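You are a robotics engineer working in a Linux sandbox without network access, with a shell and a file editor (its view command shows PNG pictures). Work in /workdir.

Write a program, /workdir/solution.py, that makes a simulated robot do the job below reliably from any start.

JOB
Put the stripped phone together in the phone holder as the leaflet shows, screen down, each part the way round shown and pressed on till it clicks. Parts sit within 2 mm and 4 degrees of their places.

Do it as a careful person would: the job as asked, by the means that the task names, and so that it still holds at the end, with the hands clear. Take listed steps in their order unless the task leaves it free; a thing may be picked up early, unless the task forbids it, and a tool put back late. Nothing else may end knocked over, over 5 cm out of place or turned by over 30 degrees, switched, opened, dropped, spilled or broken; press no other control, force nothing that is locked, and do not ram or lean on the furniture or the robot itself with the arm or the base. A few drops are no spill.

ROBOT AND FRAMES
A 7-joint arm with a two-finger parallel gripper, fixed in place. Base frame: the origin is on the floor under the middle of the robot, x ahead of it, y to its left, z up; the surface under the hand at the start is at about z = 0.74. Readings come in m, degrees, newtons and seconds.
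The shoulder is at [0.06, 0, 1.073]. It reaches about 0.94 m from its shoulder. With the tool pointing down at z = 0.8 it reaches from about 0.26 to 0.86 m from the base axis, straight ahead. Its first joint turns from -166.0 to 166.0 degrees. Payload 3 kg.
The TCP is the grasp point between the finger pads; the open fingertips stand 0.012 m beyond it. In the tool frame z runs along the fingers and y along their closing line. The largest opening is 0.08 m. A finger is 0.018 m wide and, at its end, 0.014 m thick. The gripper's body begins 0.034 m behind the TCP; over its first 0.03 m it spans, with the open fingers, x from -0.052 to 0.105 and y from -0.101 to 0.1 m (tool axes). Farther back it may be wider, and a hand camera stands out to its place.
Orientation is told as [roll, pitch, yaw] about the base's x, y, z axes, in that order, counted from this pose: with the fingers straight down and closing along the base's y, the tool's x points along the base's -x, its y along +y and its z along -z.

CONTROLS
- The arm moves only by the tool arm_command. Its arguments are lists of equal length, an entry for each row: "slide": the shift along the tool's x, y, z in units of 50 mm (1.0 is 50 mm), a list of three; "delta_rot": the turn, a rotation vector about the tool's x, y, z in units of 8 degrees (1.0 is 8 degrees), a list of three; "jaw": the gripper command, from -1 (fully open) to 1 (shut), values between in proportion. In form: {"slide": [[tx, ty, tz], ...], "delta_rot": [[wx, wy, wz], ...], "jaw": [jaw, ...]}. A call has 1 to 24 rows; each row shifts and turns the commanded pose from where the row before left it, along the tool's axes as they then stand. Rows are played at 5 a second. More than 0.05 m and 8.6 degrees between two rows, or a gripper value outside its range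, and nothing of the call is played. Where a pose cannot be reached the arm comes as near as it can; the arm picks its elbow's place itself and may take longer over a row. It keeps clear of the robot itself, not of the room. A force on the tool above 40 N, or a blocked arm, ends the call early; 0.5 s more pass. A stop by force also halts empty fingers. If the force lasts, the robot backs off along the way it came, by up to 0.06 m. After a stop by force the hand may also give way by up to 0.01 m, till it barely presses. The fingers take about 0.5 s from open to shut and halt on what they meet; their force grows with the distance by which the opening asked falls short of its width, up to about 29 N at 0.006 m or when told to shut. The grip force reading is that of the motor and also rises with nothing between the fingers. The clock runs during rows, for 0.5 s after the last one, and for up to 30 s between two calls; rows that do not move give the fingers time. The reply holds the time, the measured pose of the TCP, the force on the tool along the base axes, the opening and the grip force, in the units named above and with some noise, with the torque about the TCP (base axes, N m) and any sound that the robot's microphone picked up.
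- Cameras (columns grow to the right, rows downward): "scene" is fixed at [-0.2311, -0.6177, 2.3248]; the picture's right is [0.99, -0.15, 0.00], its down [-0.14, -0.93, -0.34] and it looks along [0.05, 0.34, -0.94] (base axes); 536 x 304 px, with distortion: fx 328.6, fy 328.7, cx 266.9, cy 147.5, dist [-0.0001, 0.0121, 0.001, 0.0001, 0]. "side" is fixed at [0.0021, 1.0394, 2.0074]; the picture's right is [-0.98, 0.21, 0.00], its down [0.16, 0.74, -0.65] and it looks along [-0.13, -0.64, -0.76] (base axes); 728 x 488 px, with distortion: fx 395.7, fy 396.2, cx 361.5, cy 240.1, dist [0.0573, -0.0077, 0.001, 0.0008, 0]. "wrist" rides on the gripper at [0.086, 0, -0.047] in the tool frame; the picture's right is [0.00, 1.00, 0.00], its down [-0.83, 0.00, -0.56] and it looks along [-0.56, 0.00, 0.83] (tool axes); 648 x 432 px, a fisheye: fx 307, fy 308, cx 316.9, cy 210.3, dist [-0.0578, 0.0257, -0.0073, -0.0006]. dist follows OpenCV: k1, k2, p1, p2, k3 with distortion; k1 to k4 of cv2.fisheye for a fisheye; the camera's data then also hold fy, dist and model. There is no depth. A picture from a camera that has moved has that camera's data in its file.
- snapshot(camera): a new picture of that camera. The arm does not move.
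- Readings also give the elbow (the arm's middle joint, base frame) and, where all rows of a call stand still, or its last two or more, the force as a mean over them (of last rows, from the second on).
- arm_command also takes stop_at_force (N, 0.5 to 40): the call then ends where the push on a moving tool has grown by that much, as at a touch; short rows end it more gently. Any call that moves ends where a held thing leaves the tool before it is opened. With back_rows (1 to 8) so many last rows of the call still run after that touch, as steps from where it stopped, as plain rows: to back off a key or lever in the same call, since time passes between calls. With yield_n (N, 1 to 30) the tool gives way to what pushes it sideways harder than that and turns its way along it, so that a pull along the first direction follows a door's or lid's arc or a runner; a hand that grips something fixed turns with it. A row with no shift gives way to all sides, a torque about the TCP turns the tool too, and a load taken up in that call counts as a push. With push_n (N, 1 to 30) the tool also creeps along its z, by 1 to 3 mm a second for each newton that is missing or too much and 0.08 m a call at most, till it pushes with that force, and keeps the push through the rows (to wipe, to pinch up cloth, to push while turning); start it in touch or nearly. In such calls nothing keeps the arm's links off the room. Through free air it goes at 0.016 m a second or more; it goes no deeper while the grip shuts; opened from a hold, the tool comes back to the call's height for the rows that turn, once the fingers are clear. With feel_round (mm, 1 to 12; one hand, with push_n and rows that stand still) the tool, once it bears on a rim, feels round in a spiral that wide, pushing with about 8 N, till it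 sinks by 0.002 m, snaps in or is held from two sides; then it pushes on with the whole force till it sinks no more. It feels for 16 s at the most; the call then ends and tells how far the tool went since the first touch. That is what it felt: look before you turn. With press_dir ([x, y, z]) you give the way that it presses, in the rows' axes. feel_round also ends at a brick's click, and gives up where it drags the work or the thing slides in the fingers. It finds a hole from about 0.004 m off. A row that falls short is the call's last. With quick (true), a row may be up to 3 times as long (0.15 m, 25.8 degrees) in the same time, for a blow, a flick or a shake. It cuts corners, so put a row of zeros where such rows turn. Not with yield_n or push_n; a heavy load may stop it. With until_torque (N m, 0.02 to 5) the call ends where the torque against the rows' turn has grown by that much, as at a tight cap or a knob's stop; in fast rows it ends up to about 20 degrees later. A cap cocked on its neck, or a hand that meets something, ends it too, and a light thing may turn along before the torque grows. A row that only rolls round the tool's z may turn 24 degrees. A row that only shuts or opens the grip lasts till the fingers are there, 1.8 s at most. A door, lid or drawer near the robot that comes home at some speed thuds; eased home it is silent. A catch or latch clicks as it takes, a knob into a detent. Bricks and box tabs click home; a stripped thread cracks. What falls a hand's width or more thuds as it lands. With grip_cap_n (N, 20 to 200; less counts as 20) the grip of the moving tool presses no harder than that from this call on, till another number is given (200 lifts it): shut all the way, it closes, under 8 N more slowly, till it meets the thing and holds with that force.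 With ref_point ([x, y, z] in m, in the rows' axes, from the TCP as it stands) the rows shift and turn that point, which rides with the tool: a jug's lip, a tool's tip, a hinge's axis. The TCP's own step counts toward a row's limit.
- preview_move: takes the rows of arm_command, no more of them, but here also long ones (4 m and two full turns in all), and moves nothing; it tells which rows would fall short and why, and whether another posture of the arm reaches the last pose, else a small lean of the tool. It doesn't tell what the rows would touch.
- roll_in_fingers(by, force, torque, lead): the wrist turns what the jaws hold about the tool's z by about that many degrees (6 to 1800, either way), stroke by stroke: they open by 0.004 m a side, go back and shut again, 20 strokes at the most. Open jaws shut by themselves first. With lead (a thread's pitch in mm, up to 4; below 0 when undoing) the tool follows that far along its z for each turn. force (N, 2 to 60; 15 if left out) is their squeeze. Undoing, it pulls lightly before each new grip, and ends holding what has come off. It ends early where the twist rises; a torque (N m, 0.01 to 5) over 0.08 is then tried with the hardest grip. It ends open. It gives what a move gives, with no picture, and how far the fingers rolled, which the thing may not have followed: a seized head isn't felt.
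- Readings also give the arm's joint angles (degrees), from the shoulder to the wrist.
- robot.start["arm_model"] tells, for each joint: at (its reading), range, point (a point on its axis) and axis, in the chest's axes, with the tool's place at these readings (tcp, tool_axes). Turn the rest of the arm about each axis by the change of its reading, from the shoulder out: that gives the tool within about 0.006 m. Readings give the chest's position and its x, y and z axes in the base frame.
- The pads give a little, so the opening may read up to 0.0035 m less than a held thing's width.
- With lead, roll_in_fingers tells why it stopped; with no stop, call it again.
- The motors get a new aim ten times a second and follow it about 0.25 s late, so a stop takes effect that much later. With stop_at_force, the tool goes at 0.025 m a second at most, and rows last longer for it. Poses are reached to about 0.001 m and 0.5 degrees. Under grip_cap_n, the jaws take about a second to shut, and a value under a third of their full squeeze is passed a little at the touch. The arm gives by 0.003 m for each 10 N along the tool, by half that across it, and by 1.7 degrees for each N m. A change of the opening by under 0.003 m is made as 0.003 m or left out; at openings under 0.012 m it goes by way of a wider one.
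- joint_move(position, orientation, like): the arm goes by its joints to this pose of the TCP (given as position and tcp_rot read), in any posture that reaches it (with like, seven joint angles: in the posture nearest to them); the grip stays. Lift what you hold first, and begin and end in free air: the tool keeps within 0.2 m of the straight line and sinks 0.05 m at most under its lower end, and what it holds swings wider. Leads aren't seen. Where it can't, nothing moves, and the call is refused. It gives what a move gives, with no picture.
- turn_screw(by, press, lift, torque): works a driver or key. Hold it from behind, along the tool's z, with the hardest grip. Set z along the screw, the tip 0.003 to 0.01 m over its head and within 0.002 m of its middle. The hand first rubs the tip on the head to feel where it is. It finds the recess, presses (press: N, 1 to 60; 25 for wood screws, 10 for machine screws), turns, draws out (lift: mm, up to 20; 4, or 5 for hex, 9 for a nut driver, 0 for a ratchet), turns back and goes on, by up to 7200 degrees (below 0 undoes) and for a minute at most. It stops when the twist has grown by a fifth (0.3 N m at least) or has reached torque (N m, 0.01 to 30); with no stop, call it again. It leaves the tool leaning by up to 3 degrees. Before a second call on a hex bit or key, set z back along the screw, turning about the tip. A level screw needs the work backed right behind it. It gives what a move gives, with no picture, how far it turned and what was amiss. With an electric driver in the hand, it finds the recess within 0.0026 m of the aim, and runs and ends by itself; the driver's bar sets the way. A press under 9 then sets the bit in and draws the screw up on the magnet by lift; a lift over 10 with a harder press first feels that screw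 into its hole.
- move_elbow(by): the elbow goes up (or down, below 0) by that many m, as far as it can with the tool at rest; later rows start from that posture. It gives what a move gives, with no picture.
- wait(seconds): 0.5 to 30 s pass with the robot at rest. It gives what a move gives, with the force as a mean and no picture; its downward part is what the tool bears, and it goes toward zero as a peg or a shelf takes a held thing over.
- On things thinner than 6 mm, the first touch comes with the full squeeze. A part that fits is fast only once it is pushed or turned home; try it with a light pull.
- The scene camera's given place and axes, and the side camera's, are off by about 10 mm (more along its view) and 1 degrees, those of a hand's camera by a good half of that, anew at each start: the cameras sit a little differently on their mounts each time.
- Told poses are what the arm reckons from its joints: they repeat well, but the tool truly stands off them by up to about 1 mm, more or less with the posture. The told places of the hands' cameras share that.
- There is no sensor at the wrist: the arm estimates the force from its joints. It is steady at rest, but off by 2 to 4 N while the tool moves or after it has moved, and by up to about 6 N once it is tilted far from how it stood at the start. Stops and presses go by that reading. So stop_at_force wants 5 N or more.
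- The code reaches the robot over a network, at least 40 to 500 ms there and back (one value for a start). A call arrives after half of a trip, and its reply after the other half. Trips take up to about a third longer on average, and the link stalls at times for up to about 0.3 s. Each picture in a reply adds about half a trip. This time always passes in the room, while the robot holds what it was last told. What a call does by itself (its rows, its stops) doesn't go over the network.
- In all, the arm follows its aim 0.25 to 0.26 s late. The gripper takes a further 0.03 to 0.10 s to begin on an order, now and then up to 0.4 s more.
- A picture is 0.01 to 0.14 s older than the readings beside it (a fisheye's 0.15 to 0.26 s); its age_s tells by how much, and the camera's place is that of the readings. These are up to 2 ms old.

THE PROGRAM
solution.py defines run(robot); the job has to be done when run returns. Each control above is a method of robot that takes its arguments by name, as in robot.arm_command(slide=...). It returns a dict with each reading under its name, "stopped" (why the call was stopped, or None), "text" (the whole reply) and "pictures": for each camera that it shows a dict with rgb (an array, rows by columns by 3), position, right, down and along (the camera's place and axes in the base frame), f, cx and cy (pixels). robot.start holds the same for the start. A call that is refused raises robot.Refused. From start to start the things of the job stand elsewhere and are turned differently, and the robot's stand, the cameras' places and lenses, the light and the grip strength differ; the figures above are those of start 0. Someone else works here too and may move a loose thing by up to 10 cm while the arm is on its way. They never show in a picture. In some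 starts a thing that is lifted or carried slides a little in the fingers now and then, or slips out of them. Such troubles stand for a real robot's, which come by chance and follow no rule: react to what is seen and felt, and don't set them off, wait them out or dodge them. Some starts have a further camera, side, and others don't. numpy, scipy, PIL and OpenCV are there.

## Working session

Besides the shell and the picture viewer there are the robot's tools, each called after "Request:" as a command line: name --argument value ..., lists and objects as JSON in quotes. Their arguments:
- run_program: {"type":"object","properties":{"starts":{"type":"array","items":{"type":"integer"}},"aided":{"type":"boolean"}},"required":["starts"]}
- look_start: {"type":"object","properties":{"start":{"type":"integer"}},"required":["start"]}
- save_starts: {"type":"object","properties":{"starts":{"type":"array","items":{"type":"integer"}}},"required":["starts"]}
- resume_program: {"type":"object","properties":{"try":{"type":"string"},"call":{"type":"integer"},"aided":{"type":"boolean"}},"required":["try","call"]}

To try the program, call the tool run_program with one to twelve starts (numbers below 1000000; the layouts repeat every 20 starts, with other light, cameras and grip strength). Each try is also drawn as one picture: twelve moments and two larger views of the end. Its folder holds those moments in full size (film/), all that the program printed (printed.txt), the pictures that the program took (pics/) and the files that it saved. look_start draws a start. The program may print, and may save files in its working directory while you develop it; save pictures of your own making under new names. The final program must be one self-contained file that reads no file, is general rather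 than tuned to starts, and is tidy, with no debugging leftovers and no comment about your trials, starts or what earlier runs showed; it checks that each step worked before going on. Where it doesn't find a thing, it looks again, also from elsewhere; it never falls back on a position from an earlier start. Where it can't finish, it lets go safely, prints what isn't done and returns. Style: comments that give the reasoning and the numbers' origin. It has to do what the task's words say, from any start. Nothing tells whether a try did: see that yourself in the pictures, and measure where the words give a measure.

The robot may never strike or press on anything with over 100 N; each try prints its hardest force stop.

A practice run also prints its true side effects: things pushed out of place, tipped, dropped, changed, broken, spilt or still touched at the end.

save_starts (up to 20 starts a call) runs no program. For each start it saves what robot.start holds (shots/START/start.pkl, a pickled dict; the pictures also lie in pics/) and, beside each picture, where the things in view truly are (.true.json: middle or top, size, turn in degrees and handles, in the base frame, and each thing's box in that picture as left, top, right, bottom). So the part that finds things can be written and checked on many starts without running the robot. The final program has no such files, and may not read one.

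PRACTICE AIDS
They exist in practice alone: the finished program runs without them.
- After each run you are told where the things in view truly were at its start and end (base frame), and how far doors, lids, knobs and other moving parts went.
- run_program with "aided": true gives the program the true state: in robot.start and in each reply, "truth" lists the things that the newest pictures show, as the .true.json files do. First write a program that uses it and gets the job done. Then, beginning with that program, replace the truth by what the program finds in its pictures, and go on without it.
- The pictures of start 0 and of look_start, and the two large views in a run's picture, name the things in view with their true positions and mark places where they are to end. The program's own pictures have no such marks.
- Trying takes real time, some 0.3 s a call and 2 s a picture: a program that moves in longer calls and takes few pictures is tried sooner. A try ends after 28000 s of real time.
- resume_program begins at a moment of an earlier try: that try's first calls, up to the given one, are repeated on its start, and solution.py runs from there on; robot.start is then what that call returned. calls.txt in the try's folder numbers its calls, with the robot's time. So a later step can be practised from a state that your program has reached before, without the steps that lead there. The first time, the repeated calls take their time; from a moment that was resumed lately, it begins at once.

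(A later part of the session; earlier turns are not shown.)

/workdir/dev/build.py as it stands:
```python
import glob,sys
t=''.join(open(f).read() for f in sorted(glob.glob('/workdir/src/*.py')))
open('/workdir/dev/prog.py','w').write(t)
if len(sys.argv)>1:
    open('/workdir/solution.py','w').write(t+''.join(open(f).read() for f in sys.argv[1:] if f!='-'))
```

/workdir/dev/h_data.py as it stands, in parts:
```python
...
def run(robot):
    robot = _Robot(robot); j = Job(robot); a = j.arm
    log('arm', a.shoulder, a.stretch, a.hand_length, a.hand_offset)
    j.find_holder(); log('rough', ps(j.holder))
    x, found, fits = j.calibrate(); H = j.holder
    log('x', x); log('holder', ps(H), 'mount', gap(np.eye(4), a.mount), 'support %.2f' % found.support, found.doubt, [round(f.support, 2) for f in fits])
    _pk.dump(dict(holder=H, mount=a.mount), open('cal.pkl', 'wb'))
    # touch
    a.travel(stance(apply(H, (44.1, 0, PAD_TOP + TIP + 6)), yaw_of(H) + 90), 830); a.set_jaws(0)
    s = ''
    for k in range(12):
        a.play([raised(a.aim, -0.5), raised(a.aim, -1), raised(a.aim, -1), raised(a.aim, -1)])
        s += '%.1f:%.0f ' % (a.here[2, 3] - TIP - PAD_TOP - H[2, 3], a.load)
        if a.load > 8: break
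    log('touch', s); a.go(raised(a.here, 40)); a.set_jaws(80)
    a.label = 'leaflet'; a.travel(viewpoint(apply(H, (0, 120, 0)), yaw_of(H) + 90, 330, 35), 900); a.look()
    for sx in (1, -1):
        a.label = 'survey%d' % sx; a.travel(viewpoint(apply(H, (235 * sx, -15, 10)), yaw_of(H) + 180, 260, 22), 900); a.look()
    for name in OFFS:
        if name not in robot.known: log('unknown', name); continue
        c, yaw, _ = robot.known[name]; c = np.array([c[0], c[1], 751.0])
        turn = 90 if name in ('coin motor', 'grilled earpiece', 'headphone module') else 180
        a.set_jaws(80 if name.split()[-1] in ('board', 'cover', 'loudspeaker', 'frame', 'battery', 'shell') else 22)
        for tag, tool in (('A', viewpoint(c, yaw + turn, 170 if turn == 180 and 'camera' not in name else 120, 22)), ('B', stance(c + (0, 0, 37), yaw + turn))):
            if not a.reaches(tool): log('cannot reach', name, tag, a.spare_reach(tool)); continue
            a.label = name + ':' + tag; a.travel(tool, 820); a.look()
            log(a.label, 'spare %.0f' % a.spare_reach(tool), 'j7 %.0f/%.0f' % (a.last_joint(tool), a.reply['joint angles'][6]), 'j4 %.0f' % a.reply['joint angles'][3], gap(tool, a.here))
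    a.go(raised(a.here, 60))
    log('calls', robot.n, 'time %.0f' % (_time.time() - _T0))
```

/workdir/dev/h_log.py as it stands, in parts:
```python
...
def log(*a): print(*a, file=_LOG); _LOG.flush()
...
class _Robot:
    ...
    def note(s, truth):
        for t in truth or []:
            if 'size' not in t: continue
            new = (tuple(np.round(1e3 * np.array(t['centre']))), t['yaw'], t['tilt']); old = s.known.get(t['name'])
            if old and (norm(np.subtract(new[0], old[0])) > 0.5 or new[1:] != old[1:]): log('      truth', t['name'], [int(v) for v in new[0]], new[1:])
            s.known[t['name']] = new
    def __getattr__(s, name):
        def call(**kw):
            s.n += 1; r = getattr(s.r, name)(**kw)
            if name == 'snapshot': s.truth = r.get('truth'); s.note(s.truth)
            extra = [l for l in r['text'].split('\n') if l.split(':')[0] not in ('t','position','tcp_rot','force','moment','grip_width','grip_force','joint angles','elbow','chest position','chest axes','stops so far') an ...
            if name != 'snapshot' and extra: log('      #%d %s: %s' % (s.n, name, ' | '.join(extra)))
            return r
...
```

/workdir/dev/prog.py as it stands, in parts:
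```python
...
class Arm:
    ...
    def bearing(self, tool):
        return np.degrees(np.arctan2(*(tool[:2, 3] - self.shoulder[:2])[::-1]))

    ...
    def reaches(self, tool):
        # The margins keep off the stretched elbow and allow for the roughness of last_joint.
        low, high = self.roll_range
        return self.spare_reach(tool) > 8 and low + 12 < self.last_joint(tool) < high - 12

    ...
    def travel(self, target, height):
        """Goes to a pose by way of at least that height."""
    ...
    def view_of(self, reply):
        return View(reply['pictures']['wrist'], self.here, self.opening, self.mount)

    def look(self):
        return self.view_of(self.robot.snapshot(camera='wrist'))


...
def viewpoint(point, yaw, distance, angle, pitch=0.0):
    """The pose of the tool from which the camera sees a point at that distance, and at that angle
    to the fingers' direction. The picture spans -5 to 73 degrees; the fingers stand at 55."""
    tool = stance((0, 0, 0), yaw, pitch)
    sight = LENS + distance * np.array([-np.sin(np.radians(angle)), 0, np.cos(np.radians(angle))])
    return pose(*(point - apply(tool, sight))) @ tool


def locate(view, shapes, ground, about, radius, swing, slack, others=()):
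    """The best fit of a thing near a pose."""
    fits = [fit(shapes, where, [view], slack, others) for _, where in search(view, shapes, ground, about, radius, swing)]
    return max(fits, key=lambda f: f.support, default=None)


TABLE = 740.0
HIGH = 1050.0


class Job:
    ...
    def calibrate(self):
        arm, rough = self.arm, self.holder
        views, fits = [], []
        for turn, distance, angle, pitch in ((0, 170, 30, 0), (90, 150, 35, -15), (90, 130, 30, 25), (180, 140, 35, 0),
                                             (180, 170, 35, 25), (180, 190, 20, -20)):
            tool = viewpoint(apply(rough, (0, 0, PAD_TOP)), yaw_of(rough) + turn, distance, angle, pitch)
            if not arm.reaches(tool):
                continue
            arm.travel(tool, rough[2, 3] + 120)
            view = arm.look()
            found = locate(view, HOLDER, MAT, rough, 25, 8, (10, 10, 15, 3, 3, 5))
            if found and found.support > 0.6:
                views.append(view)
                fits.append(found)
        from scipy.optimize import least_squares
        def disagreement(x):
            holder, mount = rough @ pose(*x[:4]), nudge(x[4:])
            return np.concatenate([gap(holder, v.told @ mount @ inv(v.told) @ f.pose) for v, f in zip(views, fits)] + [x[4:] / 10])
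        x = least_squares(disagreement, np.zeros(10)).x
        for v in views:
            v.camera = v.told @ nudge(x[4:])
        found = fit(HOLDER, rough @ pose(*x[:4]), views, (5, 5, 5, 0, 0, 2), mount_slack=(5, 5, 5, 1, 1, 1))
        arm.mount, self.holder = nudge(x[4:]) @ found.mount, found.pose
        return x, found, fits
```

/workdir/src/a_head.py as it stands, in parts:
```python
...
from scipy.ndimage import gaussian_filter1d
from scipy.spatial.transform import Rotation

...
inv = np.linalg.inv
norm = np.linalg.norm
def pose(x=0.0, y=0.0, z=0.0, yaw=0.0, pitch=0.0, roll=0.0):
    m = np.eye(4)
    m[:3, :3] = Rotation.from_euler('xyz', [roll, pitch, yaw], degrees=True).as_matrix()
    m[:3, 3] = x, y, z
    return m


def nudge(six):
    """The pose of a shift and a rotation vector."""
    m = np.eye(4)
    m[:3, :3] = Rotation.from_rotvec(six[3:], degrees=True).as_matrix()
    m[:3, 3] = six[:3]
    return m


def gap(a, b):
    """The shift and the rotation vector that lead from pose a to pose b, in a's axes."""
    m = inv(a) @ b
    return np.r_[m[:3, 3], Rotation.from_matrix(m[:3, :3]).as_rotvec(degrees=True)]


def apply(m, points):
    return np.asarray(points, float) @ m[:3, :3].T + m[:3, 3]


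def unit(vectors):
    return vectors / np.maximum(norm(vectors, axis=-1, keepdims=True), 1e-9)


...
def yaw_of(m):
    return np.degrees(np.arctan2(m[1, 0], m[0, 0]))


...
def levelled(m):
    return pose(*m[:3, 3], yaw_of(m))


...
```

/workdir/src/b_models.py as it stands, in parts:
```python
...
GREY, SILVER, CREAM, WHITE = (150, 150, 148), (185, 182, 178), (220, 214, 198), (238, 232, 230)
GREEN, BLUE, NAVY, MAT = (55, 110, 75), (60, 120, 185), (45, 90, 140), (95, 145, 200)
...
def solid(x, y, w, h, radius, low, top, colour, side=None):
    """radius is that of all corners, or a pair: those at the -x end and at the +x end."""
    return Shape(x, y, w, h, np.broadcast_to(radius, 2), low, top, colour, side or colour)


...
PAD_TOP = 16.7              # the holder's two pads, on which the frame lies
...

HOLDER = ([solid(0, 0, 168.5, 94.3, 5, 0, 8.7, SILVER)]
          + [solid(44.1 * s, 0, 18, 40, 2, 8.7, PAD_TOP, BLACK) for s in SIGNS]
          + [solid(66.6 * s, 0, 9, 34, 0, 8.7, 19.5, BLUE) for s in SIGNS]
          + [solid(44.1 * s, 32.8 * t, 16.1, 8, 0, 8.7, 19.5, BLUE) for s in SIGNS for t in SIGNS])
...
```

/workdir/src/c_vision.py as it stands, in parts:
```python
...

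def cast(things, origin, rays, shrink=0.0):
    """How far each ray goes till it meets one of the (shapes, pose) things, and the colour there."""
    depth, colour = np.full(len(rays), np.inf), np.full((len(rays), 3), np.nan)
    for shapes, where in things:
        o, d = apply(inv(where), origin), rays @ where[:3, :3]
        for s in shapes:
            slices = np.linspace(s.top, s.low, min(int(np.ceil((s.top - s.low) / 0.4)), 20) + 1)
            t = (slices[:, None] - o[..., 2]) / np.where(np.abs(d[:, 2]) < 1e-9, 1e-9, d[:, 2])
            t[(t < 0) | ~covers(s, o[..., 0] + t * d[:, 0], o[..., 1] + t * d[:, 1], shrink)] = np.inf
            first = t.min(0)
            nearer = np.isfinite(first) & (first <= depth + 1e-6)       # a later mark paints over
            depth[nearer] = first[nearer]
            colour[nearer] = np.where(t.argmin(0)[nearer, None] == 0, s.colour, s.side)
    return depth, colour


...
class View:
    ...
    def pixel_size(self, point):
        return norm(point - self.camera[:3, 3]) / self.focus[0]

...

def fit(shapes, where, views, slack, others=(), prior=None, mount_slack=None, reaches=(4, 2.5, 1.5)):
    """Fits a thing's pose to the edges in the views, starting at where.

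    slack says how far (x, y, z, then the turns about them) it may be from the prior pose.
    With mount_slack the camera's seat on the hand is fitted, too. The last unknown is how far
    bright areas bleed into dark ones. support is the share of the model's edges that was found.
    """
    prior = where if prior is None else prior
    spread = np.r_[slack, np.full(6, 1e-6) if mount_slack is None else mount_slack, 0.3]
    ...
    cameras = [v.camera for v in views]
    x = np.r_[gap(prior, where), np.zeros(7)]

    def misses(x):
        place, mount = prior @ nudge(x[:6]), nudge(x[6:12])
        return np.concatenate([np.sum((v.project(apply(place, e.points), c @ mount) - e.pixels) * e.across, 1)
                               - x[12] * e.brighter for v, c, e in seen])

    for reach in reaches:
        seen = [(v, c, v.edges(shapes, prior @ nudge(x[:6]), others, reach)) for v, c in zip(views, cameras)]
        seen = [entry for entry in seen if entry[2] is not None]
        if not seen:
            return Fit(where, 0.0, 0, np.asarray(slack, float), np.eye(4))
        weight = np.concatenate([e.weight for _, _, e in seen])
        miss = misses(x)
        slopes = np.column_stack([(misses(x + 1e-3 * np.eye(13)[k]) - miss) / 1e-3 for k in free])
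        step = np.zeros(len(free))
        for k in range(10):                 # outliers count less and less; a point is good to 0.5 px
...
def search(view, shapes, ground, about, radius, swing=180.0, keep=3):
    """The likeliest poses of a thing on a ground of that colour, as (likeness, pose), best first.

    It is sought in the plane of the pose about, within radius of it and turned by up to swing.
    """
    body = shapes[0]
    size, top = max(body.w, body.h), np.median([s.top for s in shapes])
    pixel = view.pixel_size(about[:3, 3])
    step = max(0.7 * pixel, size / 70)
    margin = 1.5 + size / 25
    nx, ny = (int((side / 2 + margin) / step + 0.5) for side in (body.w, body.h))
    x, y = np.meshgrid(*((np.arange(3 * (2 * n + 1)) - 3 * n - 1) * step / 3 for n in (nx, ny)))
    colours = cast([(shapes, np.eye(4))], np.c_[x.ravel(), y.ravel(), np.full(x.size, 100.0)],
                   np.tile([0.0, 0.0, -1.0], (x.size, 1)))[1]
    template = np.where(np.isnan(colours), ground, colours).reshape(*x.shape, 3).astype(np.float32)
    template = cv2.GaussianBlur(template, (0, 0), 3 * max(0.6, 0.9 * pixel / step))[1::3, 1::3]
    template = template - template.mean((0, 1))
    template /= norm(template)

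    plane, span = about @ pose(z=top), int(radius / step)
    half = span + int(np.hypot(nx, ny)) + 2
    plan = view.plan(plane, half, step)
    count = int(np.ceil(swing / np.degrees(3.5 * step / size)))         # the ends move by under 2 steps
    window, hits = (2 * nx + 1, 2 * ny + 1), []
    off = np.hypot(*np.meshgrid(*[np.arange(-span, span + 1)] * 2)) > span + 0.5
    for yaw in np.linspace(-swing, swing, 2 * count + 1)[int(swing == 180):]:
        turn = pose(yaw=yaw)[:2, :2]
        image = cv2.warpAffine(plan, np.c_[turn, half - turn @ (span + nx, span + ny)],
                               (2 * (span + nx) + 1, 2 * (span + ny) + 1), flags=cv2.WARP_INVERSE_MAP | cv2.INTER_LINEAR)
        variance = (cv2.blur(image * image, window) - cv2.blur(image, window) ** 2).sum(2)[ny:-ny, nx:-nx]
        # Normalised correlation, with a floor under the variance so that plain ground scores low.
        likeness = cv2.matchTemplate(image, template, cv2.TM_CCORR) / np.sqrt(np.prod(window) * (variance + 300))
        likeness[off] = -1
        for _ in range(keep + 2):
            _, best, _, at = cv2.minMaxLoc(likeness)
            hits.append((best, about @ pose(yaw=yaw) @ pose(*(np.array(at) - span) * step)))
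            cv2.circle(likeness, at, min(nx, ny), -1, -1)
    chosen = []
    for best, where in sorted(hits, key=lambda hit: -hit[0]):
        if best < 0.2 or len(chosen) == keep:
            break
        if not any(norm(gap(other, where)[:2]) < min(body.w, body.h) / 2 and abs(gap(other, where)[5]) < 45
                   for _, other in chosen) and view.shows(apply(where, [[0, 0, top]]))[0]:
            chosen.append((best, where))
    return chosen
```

View /workdir/v/a.png

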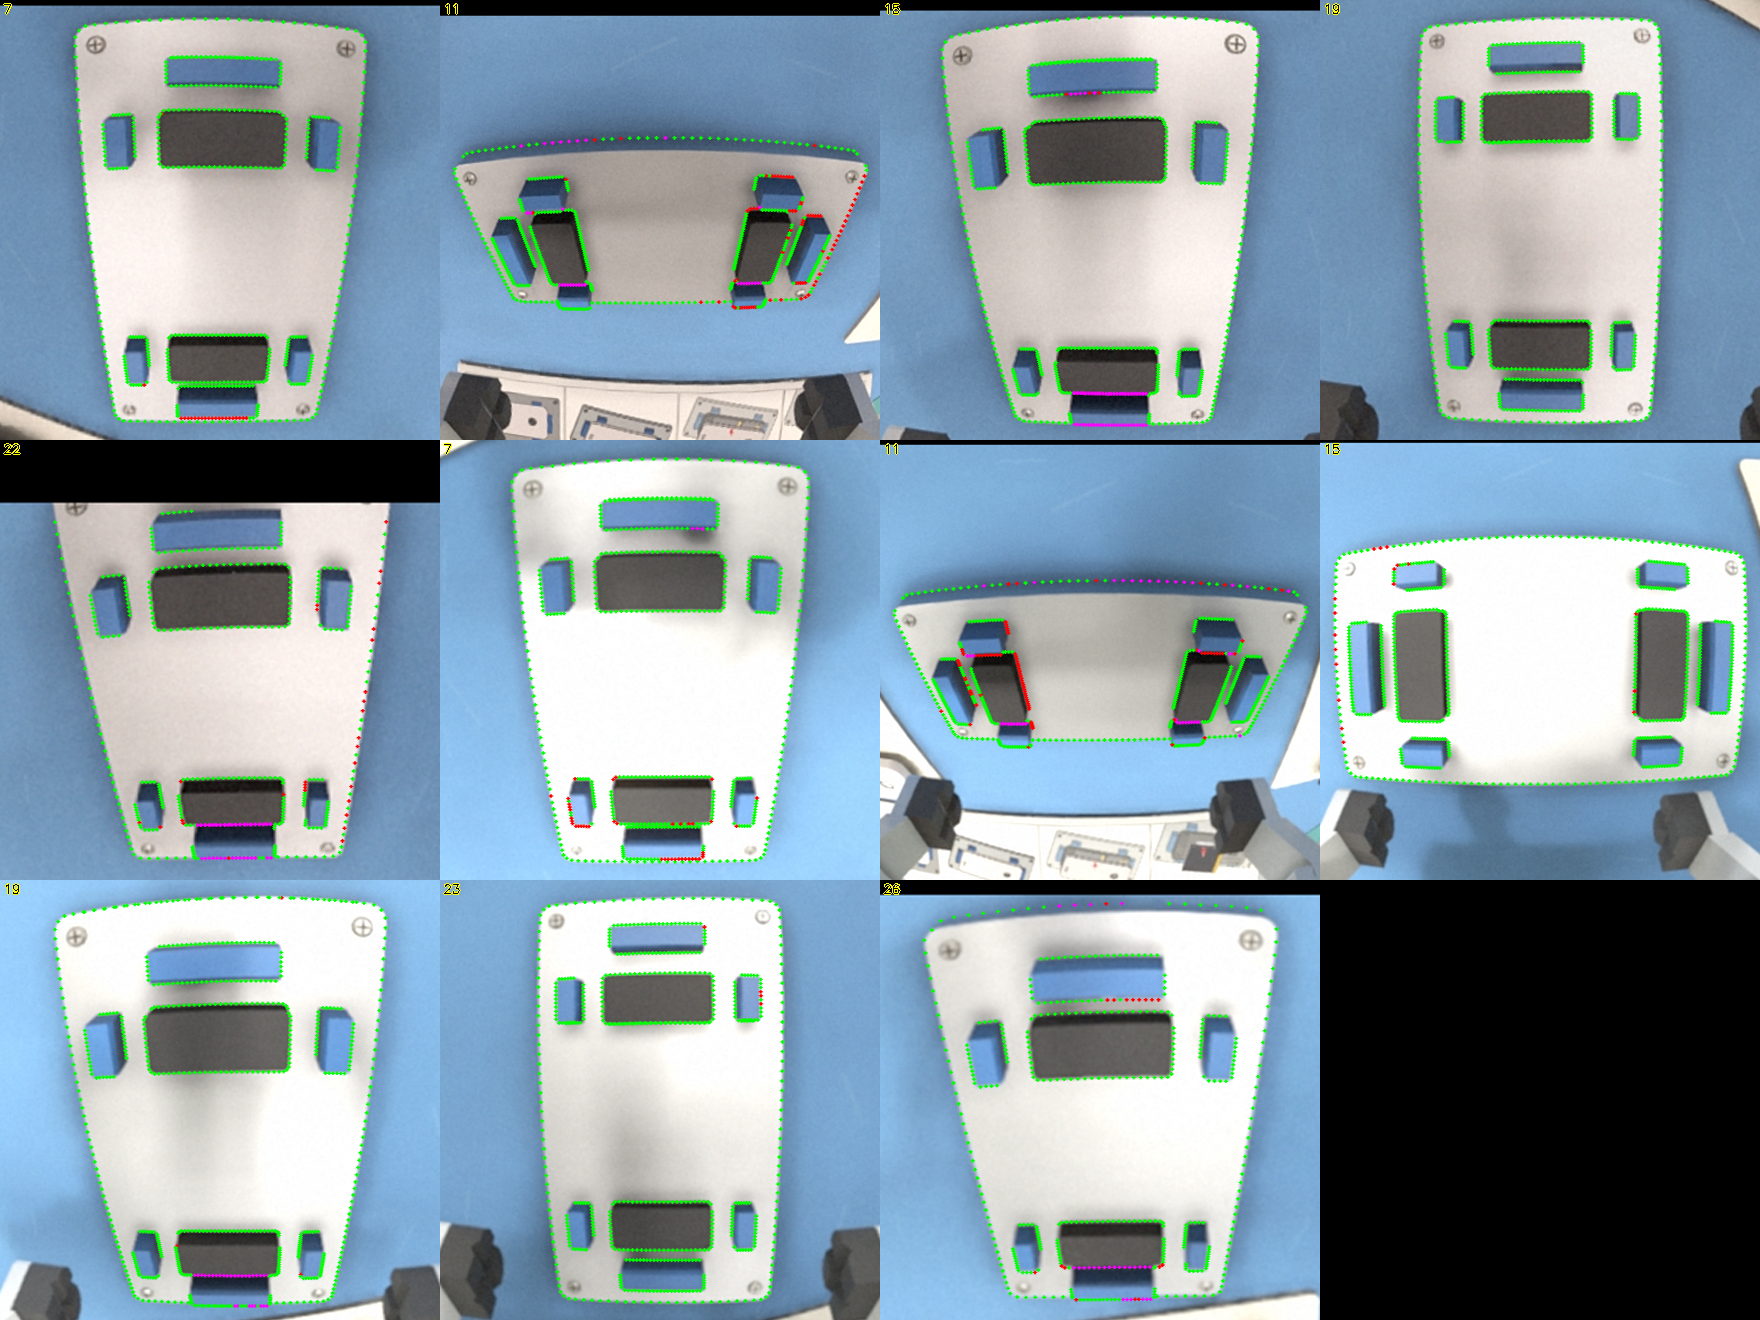

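```bash
cd /workdir; python - <<'E'
s=open('src/c_vision.py').read()
s=s.replace("prior=None, mount_slack=None, reaches=(4, 2.5, 1.5)):","prior=None, mount_slack=None, reach=4.0):")
s=s.replace("    for reach in reaches:\n","    for reach in np.geomspace(reach, 1.5, 1 + int(np.ceil(np.log(reach / 1.5) / 0.5))):\n")
old=s[s.index("    body = shapes[0]\n"):s.index("    chosen = []\n")]
new='''    body = shapes[0]
    size, top = max(body.w, body.h), np.median([s.top for s in shapes])
    pixel = view.pixel_size(about[:3, 3])
    step = max(0.7 * pixel, size / 60)
    nx, ny = (int((side / 2 + 2 + size / 25) / step + 0.5) for side in (body.w, body.h))
    x, y = np.meshgrid(*((np.arange(2 * (2 * n + 1)) - 2 * n - 0.5) * step / 2 for n in (nx, ny)))
    grid, window = np.c_[x.ravel(), y.ravel(), np.full(x.size, top)], (2 * nx + 1, 2 * ny + 1)

    def template(where):
        """The thing as the camera would see it there, brought into the plane of its top."""
        eye = apply(inv(where), view.camera[:3, 3])
        colours = cast([(shapes, np.eye(4))], eye, unit(grid - eye), pitch=step)[1]
        image = np.where(np.isnan(colours), ground, colours).reshape(*x.shape, 3).astype(np.float32)
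        image = cv2.resize(cv2.GaussianBlur(image, (0, 0), max(1.0, 1.7 * pixel / step)), window, interpolation=cv2.INTER_AREA)
        image -= image.mean((0, 1))
        return image / norm(image)

    span = int(radius / step)
    half = span + int(np.hypot(nx, ny)) + 2
    plan = view.plan(about @ pose(z=top), half, step)
    count = int(np.ceil(swing / np.degrees(3.5 * step / size)))         # the ends move by under 2 steps
    off = np.hypot(*np.meshgrid(*[np.arange(-span, span + 1)] * 2)) > span + 0.5
    hits = []
    for yaw in np.linspace(-swing, swing, 2 * count + 1)[int(swing == 180):]:
        turned, turn = about @ pose(yaw=yaw), pose(yaw=yaw)[:2, :2]
        image = cv2.warpAffine(plan, np.c_[turn, half - turn @ (span + nx, span + ny)],
                               (2 * (span + nx) + 1, 2 * (span + ny) + 1), flags=cv2.WARP_INVERSE_MAP | cv2.INTER_LINEAR)
        variance = (cv2.blur(image * image, window) - cv2.blur(image, window) ** 2).sum(2)[ny:-ny, nx:-nx]
        # Normalised correlation, with a floor under the variance so that plain ground scores low.
        likeness = cv2.matchTemplate(image, template(turned), cv2.TM_CCORR) / np.sqrt(np.prod(window) * (variance + 300))
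        likeness[off] = -1
        for _ in range(keep + 2):
            _, best, _, at = cv2.minMaxLoc(likeness)
            hits.append((best, turned @ pose(*(np.array(at) - span) * step)))
            cv2.circle(likeness, at, min(nx, ny), -1, -1)
'''
s=s.replace(old,new)
s=s.replace("def cast(things, origin, rays, shrink=0.0):","def cast(things, origin, rays, shrink=0.0, pitch=0.4):")
s=s.replace("min(int(np.ceil((s.top - s.low) / 0.4)), 20) + 1)","min(int(np.ceil((s.top - s.low) / pitch)), 20) + 1)")
s+='''
def locate(view, shapes, ground, about, radius, swing, slack, others=()):
    """The best fit of a thing near a pose."""
    reach = max(3.0, max(shapes[0].w, shapes[0].h) / 35 / view.pixel_size(about[:3, 3]))
    fits = [fit(shapes, where, [view], slack, others, reach=reach)
            for _, where in search(view, shapes, ground, about, radius, swing)]
    return max(fits, key=lambda f: f.support, default=None)

'''
open('src/c_vision.py','w').write(s)
s=open('src/b_models.py').read()
s=s.replace("solid(0, 0, 168.5, 94.3, 5, 0, 8.7, SILVER)","solid(0, 0, 168.5, 94.3, 5, 0, 8.7, SILVER, NAVY)").replace("8.7, 19.5, BLUE)","8.7, 19.5, BLUE)")
open('src/b_models.py','w').write(s)
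s=open('src/a_head.py').read()
s=s.replace("from scipy.spatial","from scipy.optimize import least_squares\nfrom scipy.spatial")
open('src/a_head.py','w').write(s)
E
cat > src/e_job.py <<'E'

TABLE = 740.0
HIGH = 1050.0


class Job:
    def __init__(self, robot):
        self.arm = Arm(robot)
        self.holder = None

    def find_holder(self):
        arm = self.arm
        view = arm.view_of(arm.robot.start)
        for _, where in search(view, HOLDER, MAT, pose(400, 0, TABLE), 600, 90):
            arm.travel(viewpoint(where[:3, 3], arm.bearing(where), 350, 25), HIGH)
            found = locate(arm.look(), HOLDER, MAT, where, 60, 15, (15, 15, 15, 3, 3, 8))
            if found and found.support > 0.6:
                holder = levelled(found.pose)
                self.holder = holder if holder[:2, 1] @ holder[:2, 3] > 0 else holder @ pose(yaw=180)
                return

    def calibrate(self):
        arm, rough = self.arm, self.holder
        views, seen = [], []

        def disagreement(x):
            holder, mount = rough @ pose(*x[:4]), nudge(x[4:])
            return np.concatenate([gap(holder, v.told @ mount @ s) for v, s in zip(views, seen)] + [0.3 * x[4:] / MOUNT_SLACK])

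        for turn, distance, angle, pitch in ((90, 190, 25, 0), (45, 150, 28, 0), (90, 130, 30, 20), (135, 160, 22, -20),
                                             (180, 170, 35, 25), (180, 140, 30, 0), (225, 150, 28, 0)):
            tool = viewpoint(apply(self.holder, (0, 0, PAD_TOP)), yaw_of(rough) + turn, distance, angle, pitch)
            if not arm.reaches(tool):
                continue
            arm.travel(tool, 0)
            view = arm.look()
            found = locate(view, HOLDER, MAT, self.holder, 25, 8, (10, 10, 15, 3, 3, 5))
            if found and found.support > 0.7:
                views.append(view)
                seen.append(inv(view.camera) @ found.pose)
                x = least_squares(disagreement, np.zeros(10)).x
                self.holder, arm.mount = rough @ pose(*x[:4]), nudge(x[4:])
        for v in views:
            v.camera = v.told @ arm.mount
        found = fit(HOLDER, self.holder, views, (5, 5, 5, 0, 0, 2), mount_slack=MOUNT_SLACK, reach=2.5)
        self.holder, arm.mount = found.pose, arm.mount @ found.mount
        return x, found, views


MOUNT_SLACK = np.array([6, 6, 10, 0.7, 0.7, 0.7])
E
sed -i "s/\[round(f.support, 2) for f in fits\]/len(fits)/" dev/h_data.py
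sed -i "s/'chest axes','stops so far')/'chest axes','stops so far','mean force')/; s/if 'size' not in t: continue/if 'size' not in t or any(k in t['name'] for k in ('thumb','plug','controller')): continue/" dev/h_log.py
python dev/build.py dev/h_log.py dev/h_data.py; python -c "import solution"; rm -f log.txt
```

```text
(no output)
```

Request:
run_program --starts '[21,22,29,34,36,38,24,40]' --aided true

```text
start 21: the program crashed; ended at 3 s after 1 calls; force stops 0; side effects: none; picture: runs/014_start21/film.png
truly, at the start (base frame, m): phone frame middle [0.553, 0.176, 0.754], turned -36.0 degrees; coin motor middle [0.198, 0.578, 0.753], turned -50.0 degrees; grilled earpiece middle [0.225, 0.546, 0.753], turned -50.0 degrees; headphone module middle [0.252, 0.513, 0.753], turned -50.0 degrees; phone main board middle [0.273, 0.617, 0.753], turned -50.0 degrees; square camera middle [0.279, 0.481, 0.754], turned -50.0 degrees; narrow charging board middle [0.327, 0.551, 0.753], turned -50.0 degrees; inner cover middle [0.347, 0.672, 0.753], turned -50.0 degrees; long loudspeaker middle [0.398, 0.61, 0.754], turned -50.0 degrees; flat battery middle [0.607, 0.25, 0.754], turned -36.0 degrees; phone back shell middle [0.661, 0.324, 0.755], turned -36.0 degrees; large parts rest middle [0.607, 0.25, 0.749], turned -36.0 degrees; small parts rest middle [0.309, 0.589, 0.748], turned -50.0 degrees
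truly, at the end (base frame, m): phone frame middle [0.553, 0.176, 0.754], turned -36.0 degrees; coin motor middle [0.198, 0.578, 0.753], turned -50.0 degrees; grilled earpiece middle [0.225, 0.546, 0.753], turned -50.0 degrees; headphone module middle [0.252, 0.513, 0.753], turned -50.0 degrees; phone main board middle [0.273, 0.617, 0.753], turned -50.0 degrees; square camera middle [0.279, 0.481, 0.754], turned -50.0 degrees; narrow charging board middle [0.327, 0.551, 0.753], turned -50.0 degrees; inner cover middle [0.347, 0.672, 0.753], turned -50.0 degrees; long loudspeaker middle [0.398, 0.61, 0.754], turned -50.0 degrees; flat battery middle [0.607, 0.25, 0.754], turned -36.0 degrees; phone back shell middle [0.661, 0.324, 0.755], turned -36.0 degrees; large parts rest middle [0.607, 0.25, 0.749], turned -36.0 degrees; small parts rest middle [0.309, 0.589, 0.748], turned -50.0 degrees
Traceback (most recent call last):
  File "solution.py", line 625, in run
    j.find_holder(); log('rough', ps(j.holder))
    ~~~~~~~~~~~~~^^
  File "solution.py", line 554, in find_holder
    arm.travel(viewpoint(where[:3, 3], arm.bearing(where), 350, 25), HIGH)
    ~~~~~~~~~~^^^^^^^^^^^^^^^^^^^^^^^^^^^^^^^^^^^^^^^^^^^^^^^^^^^^^^^^^^^^
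  File "solution.py", line 514, in travel
    self.go(raised(self.aim, height - self.aim[2, 3]), still=0)
    ~~~~~~~^^^^^^^^^^^^^^^^^^^^^^^^^^^^^^^^^^^^^^^^^^^^^^^^^^^^
  File "solution.py", line 503, in go
    self.play([stance(origin + k * way, *(start + k * (end - start))) for k in np.arange(1, count + 1) / count]
    ~~~~~~~~~^^^^^^^^^^^^^^^^^^^^^^^^^^^^^^^^^^^^^^^^^^^^^^^^^^^^^^^^^^^^^^^^^^^^^^^^^^^^^^^^^^^^^^^^^^^^^^^^^^
  File "solution.py", line 489, in play
    self.reply = self.robot.arm_command(slide=(rows[:, :3] / 50).tolist(), delta_rot=(rows[:, 3:] / 8).tolist(),
                 ~~~~~~~~~~~~~~~~~~~~~~^^^^^^^^^^^^^^^^^^^^^^^^^^^^^^^^^^^^^^^^^^^^^^^^^^^^^^^^^^^^^^^^^^^^^^^^^
  File "solution.py", line 608, in call
    s.n += 1; r = getattr(s.r, name)(**kw)
                  ~~~~~~~~~~~~~~~~~~^^^^^^
Refused: -1.0025000000000004 is not a number from -1 to 1

start 22: the program ran to its end; ended at 171 s after 125 calls; force stops 0; side effects: none; picture: runs/014_start22/film.png
truly, at the start (base frame, m): phone frame middle [0.503, 0.145, 0.754], turned -65.0 degrees; coin motor middle [0.171, 0.481, 0.753], turned -35.0 degrees; grilled earpiece middle [0.206, 0.457, 0.753], turned -35.0 degrees; headphone module middle [0.241, 0.434, 0.753], turned -35.0 degrees; phone main board middle [0.233, 0.538, 0.753], turned -35.0 degrees; square camera middle [0.275, 0.41, 0.754], turned -35.0 degrees; narrow charging board middle [0.303, 0.49, 0.753], turned -35.0 degrees; inner cover middle [0.289, 0.612, 0.753], turned -35.0 degrees; long loudspeaker middle [0.355, 0.566, 0.754], turned -35.0 degrees; flat battery middle [0.587, 0.183, 0.754], turned -65.0 degrees; phone back shell middle [0.67, 0.222, 0.755], turned -65.0 degrees; large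 parts rest middle [0.587, 0.183, 0.749], turned -65.0 degrees; small parts rest middle [0.275, 0.521, 0.748], turned -35.0 degrees; phone leaflet middle [0.67, 0.53, 0.873], turned -36.0 degrees
truly, at the end (base frame, m): phone frame middle [0.503, 0.145, 0.754], turned -65.0 degrees; phone main board middle [0.233, 0.538, 0.753], turned -35.0 degrees; narrow charging board middle [0.303, 0.49, 0.753], turned -35.0 degrees; inner cover middle [0.289, 0.612, 0.753], turned -35.0 degrees; long loudspeaker middle [0.355, 0.566, 0.754], turned -35.0 degrees; flat battery middle [0.587, 0.183, 0.754], turned -65.0 degrees; phone back shell middle [0.67, 0.222, 0.755], turned -65.0 degrees; large parts rest middle [0.587, 0.183, 0.749], turned -65.0 degrees; worn thumb stick middle [0.773, 0.144, 0.753], turned -45.0 degrees; worn thumb stick middle [0.819, 0.098, 0.753], turned -45.0 degrees; phone leaflet middle [0.67, 0.53, 0.873], turned -36.0 degrees; controller faceplate middle [0.893, -0.047, 0.761], turned -45.0 degrees; game controller middle [0.876, -0.064, 0.751], turned -45.0 degrees; controller leaflet middle [1.069, 0.128, 0.873], turned -45.0 degrees

start 29: the program ran to its end; ended at 169 s after 118 calls; force stops 0; side effects: none; picture: runs/014_start29/film.png
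truly, at the start (base frame, m): phone frame middle [0.624, 0.264, 0.754], turned -53.0 degrees; coin motor middle [0.281, 0.588, 0.753], turned -61.0 degrees; grilled earpiece middle [0.301, 0.551, 0.753], turned -61.0 degrees; headphone module middle [0.321, 0.515, 0.753], turned -61.0 degrees; phone main board middle [0.361, 0.612, 0.753], turned -61.0 degrees; square camera middle [0.342, 0.478, 0.754], turned -61.0 degrees; narrow charging board middle [0.402, 0.538, 0.753], turned -61.0 degrees; inner cover middle [0.444, 0.652, 0.753], turned -61.0 degrees; long loudspeaker middle [0.483, 0.582, 0.754], turned -61.0 degrees; flat battery middle [0.698, 0.319, 0.754], turned -53.0 degrees; phone back shell middle [0.772, 0.374, 0.755], turned -53.0 degrees; small parts rest middle [0.392, 0.577, 0.748], turned -61.0 degrees; large parts rest middle [0.698, 0.319, 0.749], turned -53.0 degrees; small plug middle [0.295, 0.698, 0.744], turned -45.0 degrees; charging lead middle [0.19, 0.664, 0.742]
truly, at the end (base frame, m): phone frame middle [0.624, 0.264, 0.754], turned -53.0 degrees; grilled earpiece middle [0.301, 0.551, 0.753], turned -61.0 degrees; headphone module middle [0.321, 0.515, 0.753], turned -61.0 degrees; phone main board middle [0.361, 0.612, 0.753], turned -61.0 degrees; square camera middle [0.342, 0.478, 0.754], turned -61.0 degrees; narrow charging board middle [0.402, 0.538, 0.753], turned -61.0 degrees; inner cover middle [0.444, 0.652, 0.753], turned -61.0 degrees; long loudspeaker middle [0.483, 0.582, 0.754], turned -61.0 degrees; flat battery middle [0.698, 0.319, 0.754], turned -53.0 degrees; phone back shell middle [0.772, 0.374, 0.755], turned -53.0 degrees; large parts rest middle [0.698, 0.319, 0.749], turned -53.0 degrees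; worn thumb stick middle [0.914, 0.214, 0.753], turned -45.0 degrees; worn thumb stick middle [0.96, 0.168, 0.753], turned -45.0 degrees; phone leaflet middle [0.756, 0.714, 0.873], turned -36.0 degrees; small parts rest middle [0.392, 0.577, 0.748], turned -61.0 degrees; new thumb stick middle [1.016, 0.037, 0.766], turned -45.0 degrees

start 34: the program ran to its end; ended at 169 s after 126 calls; force stops 0; side effects: none; picture: runs/014_start34/film.png
truly, at the start (base frame, m): phone frame middle [0.632, 0.117, 0.754], turned -39.0 degrees; coin motor middle [0.223, 0.466, 0.753], turned -53.0 degrees; grilled earpiece middle [0.248, 0.432, 0.753], turned -53.0 degrees; headphone module middle [0.274, 0.399, 0.753], turned -53.0 degrees; phone main board middle [0.299, 0.501, 0.753], turned -53.0 degrees; square camera middle [0.299, 0.365, 0.754], turned -53.0 degrees; narrow charging board middle [0.351, 0.433, 0.753], turned -53.0 degrees; inner cover middle [0.375, 0.553, 0.753], turned -53.0 degrees; long loudspeaker middle [0.424, 0.489, 0.754], turned -53.0 degrees; flat battery middle [0.69, 0.188, 0.754], turned -39.0 degrees; phone back shell middle [0.749, 0.259, 0.755], turned -39.0 degrees; charging lead middle [0.154, 0.558, 0.742]; small plug middle [0.26, 0.592, 0.744], turned -45.0 degrees; small parts rest middle [0.334, 0.471, 0.748], turned -53.0 degrees; large plug middle [0.19, 0.664, 0.744], turned -45.0 degrees; charging lead middle [0.041, 0.671, 0.742]
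truly, at the end (base frame, m): phone frame middle [0.632, 0.117, 0.754], turned -39.0 degrees; headphone module middle [0.274, 0.399, 0.753], turned -53.0 degrees; phone main board middle [0.299, 0.501, 0.753], turned -53.0 degrees; square camera middle [0.299, 0.365, 0.754], turned -53.0 degrees; narrow charging board middle [0.351, 0.433, 0.753], turned -53.0 degrees; inner cover middle [0.375, 0.553, 0.753], turned -53.0 degrees; long loudspeaker middle [0.424, 0.489, 0.754], turned -53.0 degrees; flat battery middle [0.69, 0.188, 0.754], turned -39.0 degrees; phone back shell middle [0.749, 0.259, 0.755], turned -39.0 degrees; large parts rest middle [0.69, 0.188, 0.749], turned -39.0 degrees; worn thumb stick middle [0.879, 0.109, 0.753], turned -45.0 degrees; phone leaflet middle [0.788, 0.514, 0.873], turned -57.0 degrees; worn thumb stick middle [0.925, 0.063, 0.753], turned -45.0 degrees; new thumb stick middle [0.981, -0.068, 0.766], turned -45.0 degrees; controller faceplate middle [0.999, -0.082, 0.761], turned -45.0 degrees; game controller middle [0.982, -0.099, 0.751], turned -45.0 degrees

start 36: the program ran to its end; ended at 151 s after 125 calls; force stops 0; side effects: none; picture: runs/014_start36/film.png
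truly, at the start (base frame, m): phone frame middle [0.523, 0.208, 0.754], turned -40.0 degrees; coin motor middle [0.169, 0.602, 0.753], turned -53.0 degrees; grilled earpiece middle [0.194, 0.568, 0.753], turned -53.0 degrees; headphone module middle [0.219, 0.535, 0.753], turned -53.0 degrees; phone main board middle [0.245, 0.637, 0.753], turned -53.0 degrees; square camera middle [0.245, 0.501, 0.754], turned -53.0 degrees; narrow charging board middle [0.296, 0.569, 0.753], turned -53.0 degrees; inner cover middle [0.321, 0.688, 0.753], turned -53.0 degrees; long loudspeaker middle [0.37, 0.624, 0.754], turned -53.0 degrees; flat battery middle [0.582, 0.279, 0.754], turned -40.0 degrees; phone back shell middle [0.642, 0.349, 0.755], turned -40.0 degrees; large parts rest middle [0.582, 0.279, 0.749], turned -40.0 degrees; small parts rest middle [0.28, 0.607, 0.748], turned -53.0 degrees; worn thumb stick middle [0.773, 0.215, 0.753], turned -45.0 degrees
truly, at the end (base frame, m): phone frame middle [0.523, 0.208, 0.754], turned -40.0 degrees; grilled earpiece middle [0.194, 0.568, 0.753], turned -53.0 degrees; headphone module middle [0.219, 0.535, 0.753], turned -53.0 degrees; phone main board middle [0.245, 0.637, 0.753], turned -53.0 degrees; square camera middle [0.245, 0.501, 0.754], turned -53.0 degrees; narrow charging board middle [0.296, 0.569, 0.753], turned -53.0 degrees; inner cover middle [0.321, 0.688, 0.753], turned -53.0 degrees; long loudspeaker middle [0.37, 0.624, 0.754], turned -53.0 degrees; flat battery middle [0.582, 0.279, 0.754], turned -40.0 degrees; phone back shell middle [0.642, 0.349, 0.755], turned -40.0 degrees; large parts rest middle [0.582, 0.279, 0.749], turned -40.0 degrees; worn thumb stick middle [0.773, 0.215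, 0.753], turned -45.0 degrees; worn thumb stick middle [0.819, 0.169, 0.753], turned -45.0 degrees; phone leaflet middle [0.67, 0.652, 0.873], turned -33.0 degrees; new thumb stick middle [0.875, 0.038, 0.766], turned -45.0 degrees; controller faceplate middle [0.893, 0.024, 0.761], turned -45.0 degrees

start 38: the program ran to its end; ended at 144 s after 122 calls; force stops 0; side effects: none; picture: runs/014_start38/film.png
truly, at the start (base frame, m): phone frame middle [0.607, 0.298, 0.754], turned -45.0 degrees; coin motor middle [0.205, 0.576, 0.753], turned -39.0 degrees; grilled earpiece middle [0.238, 0.55, 0.753], turned -39.0 degrees; headphone module middle [0.27, 0.524, 0.753], turned -39.0 degrees; phone main board middle [0.27, 0.629, 0.753], turned -39.0 degrees; square camera middle [0.303, 0.497, 0.754], turned -39.0 degrees; narrow charging board middle [0.336, 0.576, 0.753], turned -39.0 degrees; inner cover middle [0.331, 0.698, 0.753], turned -39.0 degrees; long loudspeaker middle [0.394, 0.647, 0.754], turned -39.0 degrees; flat battery middle [0.671, 0.363, 0.754], turned -45.0 degrees; phone back shell middle [0.736, 0.429, 0.755], turned -45.0 degrees; small parts rest middle [0.311, 0.609, 0.748], turned -39.0 degrees; large parts rest middle [0.671, 0.363, 0.749], turned -45.0 degrees
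truly, at the end (base frame, m): phone frame middle [0.607, 0.298, 0.754], turned -45.0 degrees; phone main board middle [0.27, 0.629, 0.753], turned -39.0 degrees; narrow charging board middle [0.336, 0.576, 0.753], turned -39.0 degrees; inner cover middle [0.331, 0.698, 0.753], turned -39.0 degrees; long loudspeaker middle [0.394, 0.647, 0.754], turned -39.0 degrees; flat battery middle [0.671, 0.363, 0.754], turned -45.0 degrees; phone back shell middle [0.736, 0.429, 0.755], turned -45.0 degrees; large parts rest middle [0.671, 0.363, 0.749], turned -45.0 degrees; worn thumb stick middle [0.844, 0.285, 0.753], turned -45.0 degrees; worn thumb stick middle [0.89, 0.239, 0.753], turned -45.0 degrees; phone leaflet middle [0.646, 0.798, 0.873], turned -60.0 degrees

start 24: the program ran to its end; ended at 141 s after 126 calls; force stops 0; side effects: none; picture: runs/014_start24/film.png
truly, at the start (base frame, m): phone frame middle [0.58, 0.124, 0.754], turned -54.0 degrees; coin motor middle [0.227, 0.443, 0.753], turned -33.0 degrees; grilled earpiece middle [0.262, 0.42, 0.753], turned -33.0 degrees; headphone module middle [0.297, 0.397, 0.753], turned -33.0 degrees; phone main board middle [0.287, 0.502, 0.753], turned -33.0 degrees; square camera middle [0.332, 0.375, 0.754], turned -33.0 degrees; narrow charging board middle [0.358, 0.456, 0.753], turned -33.0 degrees; inner cover middle [0.341, 0.577, 0.753], turned -33.0 degrees; long loudspeaker middle [0.408, 0.533, 0.754], turned -33.0 degrees; flat battery middle [0.654, 0.178, 0.754], turned -54.0 degrees; phone back shell middle [0.729, 0.232, 0.755], turned -54.0 degrees; small parts rest middle [0.33, 0.486, 0.748], turned -33.0 degrees; small plug middle [0.224, 0.628, 0.744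], turned -45.0 degrees; charging lead middle [0.119, 0.593, 0.742]; large plug middle [0.155, 0.699, 0.744], turned -45.0 degrees; blue phone middle [0.294, 0.761, 0.769], turned -45.0 degrees
truly, at the end (base frame, m): phone frame middle [0.58, 0.124, 0.754], turned -54.0 degrees; coin motor middle [0.227, 0.443, 0.753], turned -33.0 degrees; grilled earpiece middle [0.262, 0.42, 0.753], turned -33.0 degrees; headphone module middle [0.297, 0.397, 0.753], turned -33.0 degrees; phone main board middle [0.287, 0.502, 0.753], turned -33.0 degrees; square camera middle [0.332, 0.375, 0.754], turned -33.0 degrees; narrow charging board middle [0.358, 0.456, 0.753], turned -33.0 degrees; inner cover middle [0.341, 0.577, 0.753], turned -33.0 degrees; long loudspeaker middle [0.408, 0.533, 0.754], turned -33.0 degrees; flat battery middle [0.654, 0.178, 0.754], turned -54.0 degrees; phone back shell middle [0.729, 0.232, 0.755], turned -54.0 degrees; large parts rest middle [0.654, 0.178, 0.749], turned -54.0 degrees; worn thumb stick middle [0.844, 0.144, 0.753], turned -45.0 degrees; worn thumb stick middle [0.89, 0.098, 0.753], turned -45.0 degrees; new thumb stick middle [0.945, -0.033, 0.766], turned -45.0 degrees; controller faceplate middle [0.964, -0.047, 0.761], turned -45.0 degrees

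start 40: the program ran to its end; ended at 145 s after 127 calls; force stops 0; side effects: none; picture: runs/014_start40/film.png
truly, at the start (base frame, m): phone frame middle [0.456, -0.368, 0.754], turned -65.0 degrees; coin motor middle [0.449, 0.208, 0.753], turned -88.0 degrees; grilled earpiece middle [0.451, 0.166, 0.753], turned -88.0 degrees; headphone module middle [0.452, 0.124, 0.753], turned -88.0 degrees; phone main board middle [0.532, 0.193, 0.753], turned -88.0 degrees; square camera middle [0.454, 0.082, 0.754], turned -88.0 degrees; narrow charging board middle [0.535, 0.108, 0.753], turned -88.0 degrees; inner cover middle [0.624, 0.191, 0.753], turned -88.0 degrees; long loudspeaker middle [0.627, 0.111, 0.754], turned -88.0 degrees; flat battery middle [0.539, -0.329, 0.754], turned -65.0 degrees; phone back shell middle [0.622, -0.29, 0.755], turned -65.0 degrees; large parts rest middle [0.539, -0.329, 0.749], turned -65.0 degrees; small parts rest middle [0.543, 0.148, 0.748], turned -88.0 degrees
truly, at the end (base frame, m): phone frame middle [0.456, -0.368, 0.754], turned -65.0 degrees; grilled earpiece middle [0.451, 0.166, 0.753], turned -88.0 degrees; headphone module middle [0.452, 0.124, 0.753], turned -88.0 degrees; phone main board middle [0.532, 0.193, 0.753], turned -88.0 degrees; square camera middle [0.454, 0.082, 0.754], turned -88.0 degrees; narrow charging board middle [0.535, 0.108, 0.753], turned -88.0 degrees; inner cover middle [0.624, 0.191, 0.753], turned -88.0 degrees; long loudspeaker middle [0.627, 0.111, 0.754], turned -88.0 degrees; flat battery middle [0.539, -0.329, 0.754], turned -65.0 degrees; phone back shell middle [0.622, -0.29, 0.755], turned -65.0 degrees; large parts rest middle [0.539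, -0.329, 0.749], turned -65.0 degrees; worn thumb stick middle [0.648, -0.495, 0.753], turned -90.0 degrees; worn thumb stick middle [0.648, -0.56, 0.753], turned -90.0 degrees; phone leaflet middle [0.849, -0.094, 0.873], turned -93.0 degrees; new thumb stick middle [0.595, -0.692, 0.766], turned -90.0 degrees; controller faceplate middle [0.598, -0.715, 0.761], turned -90.0 degrees
```

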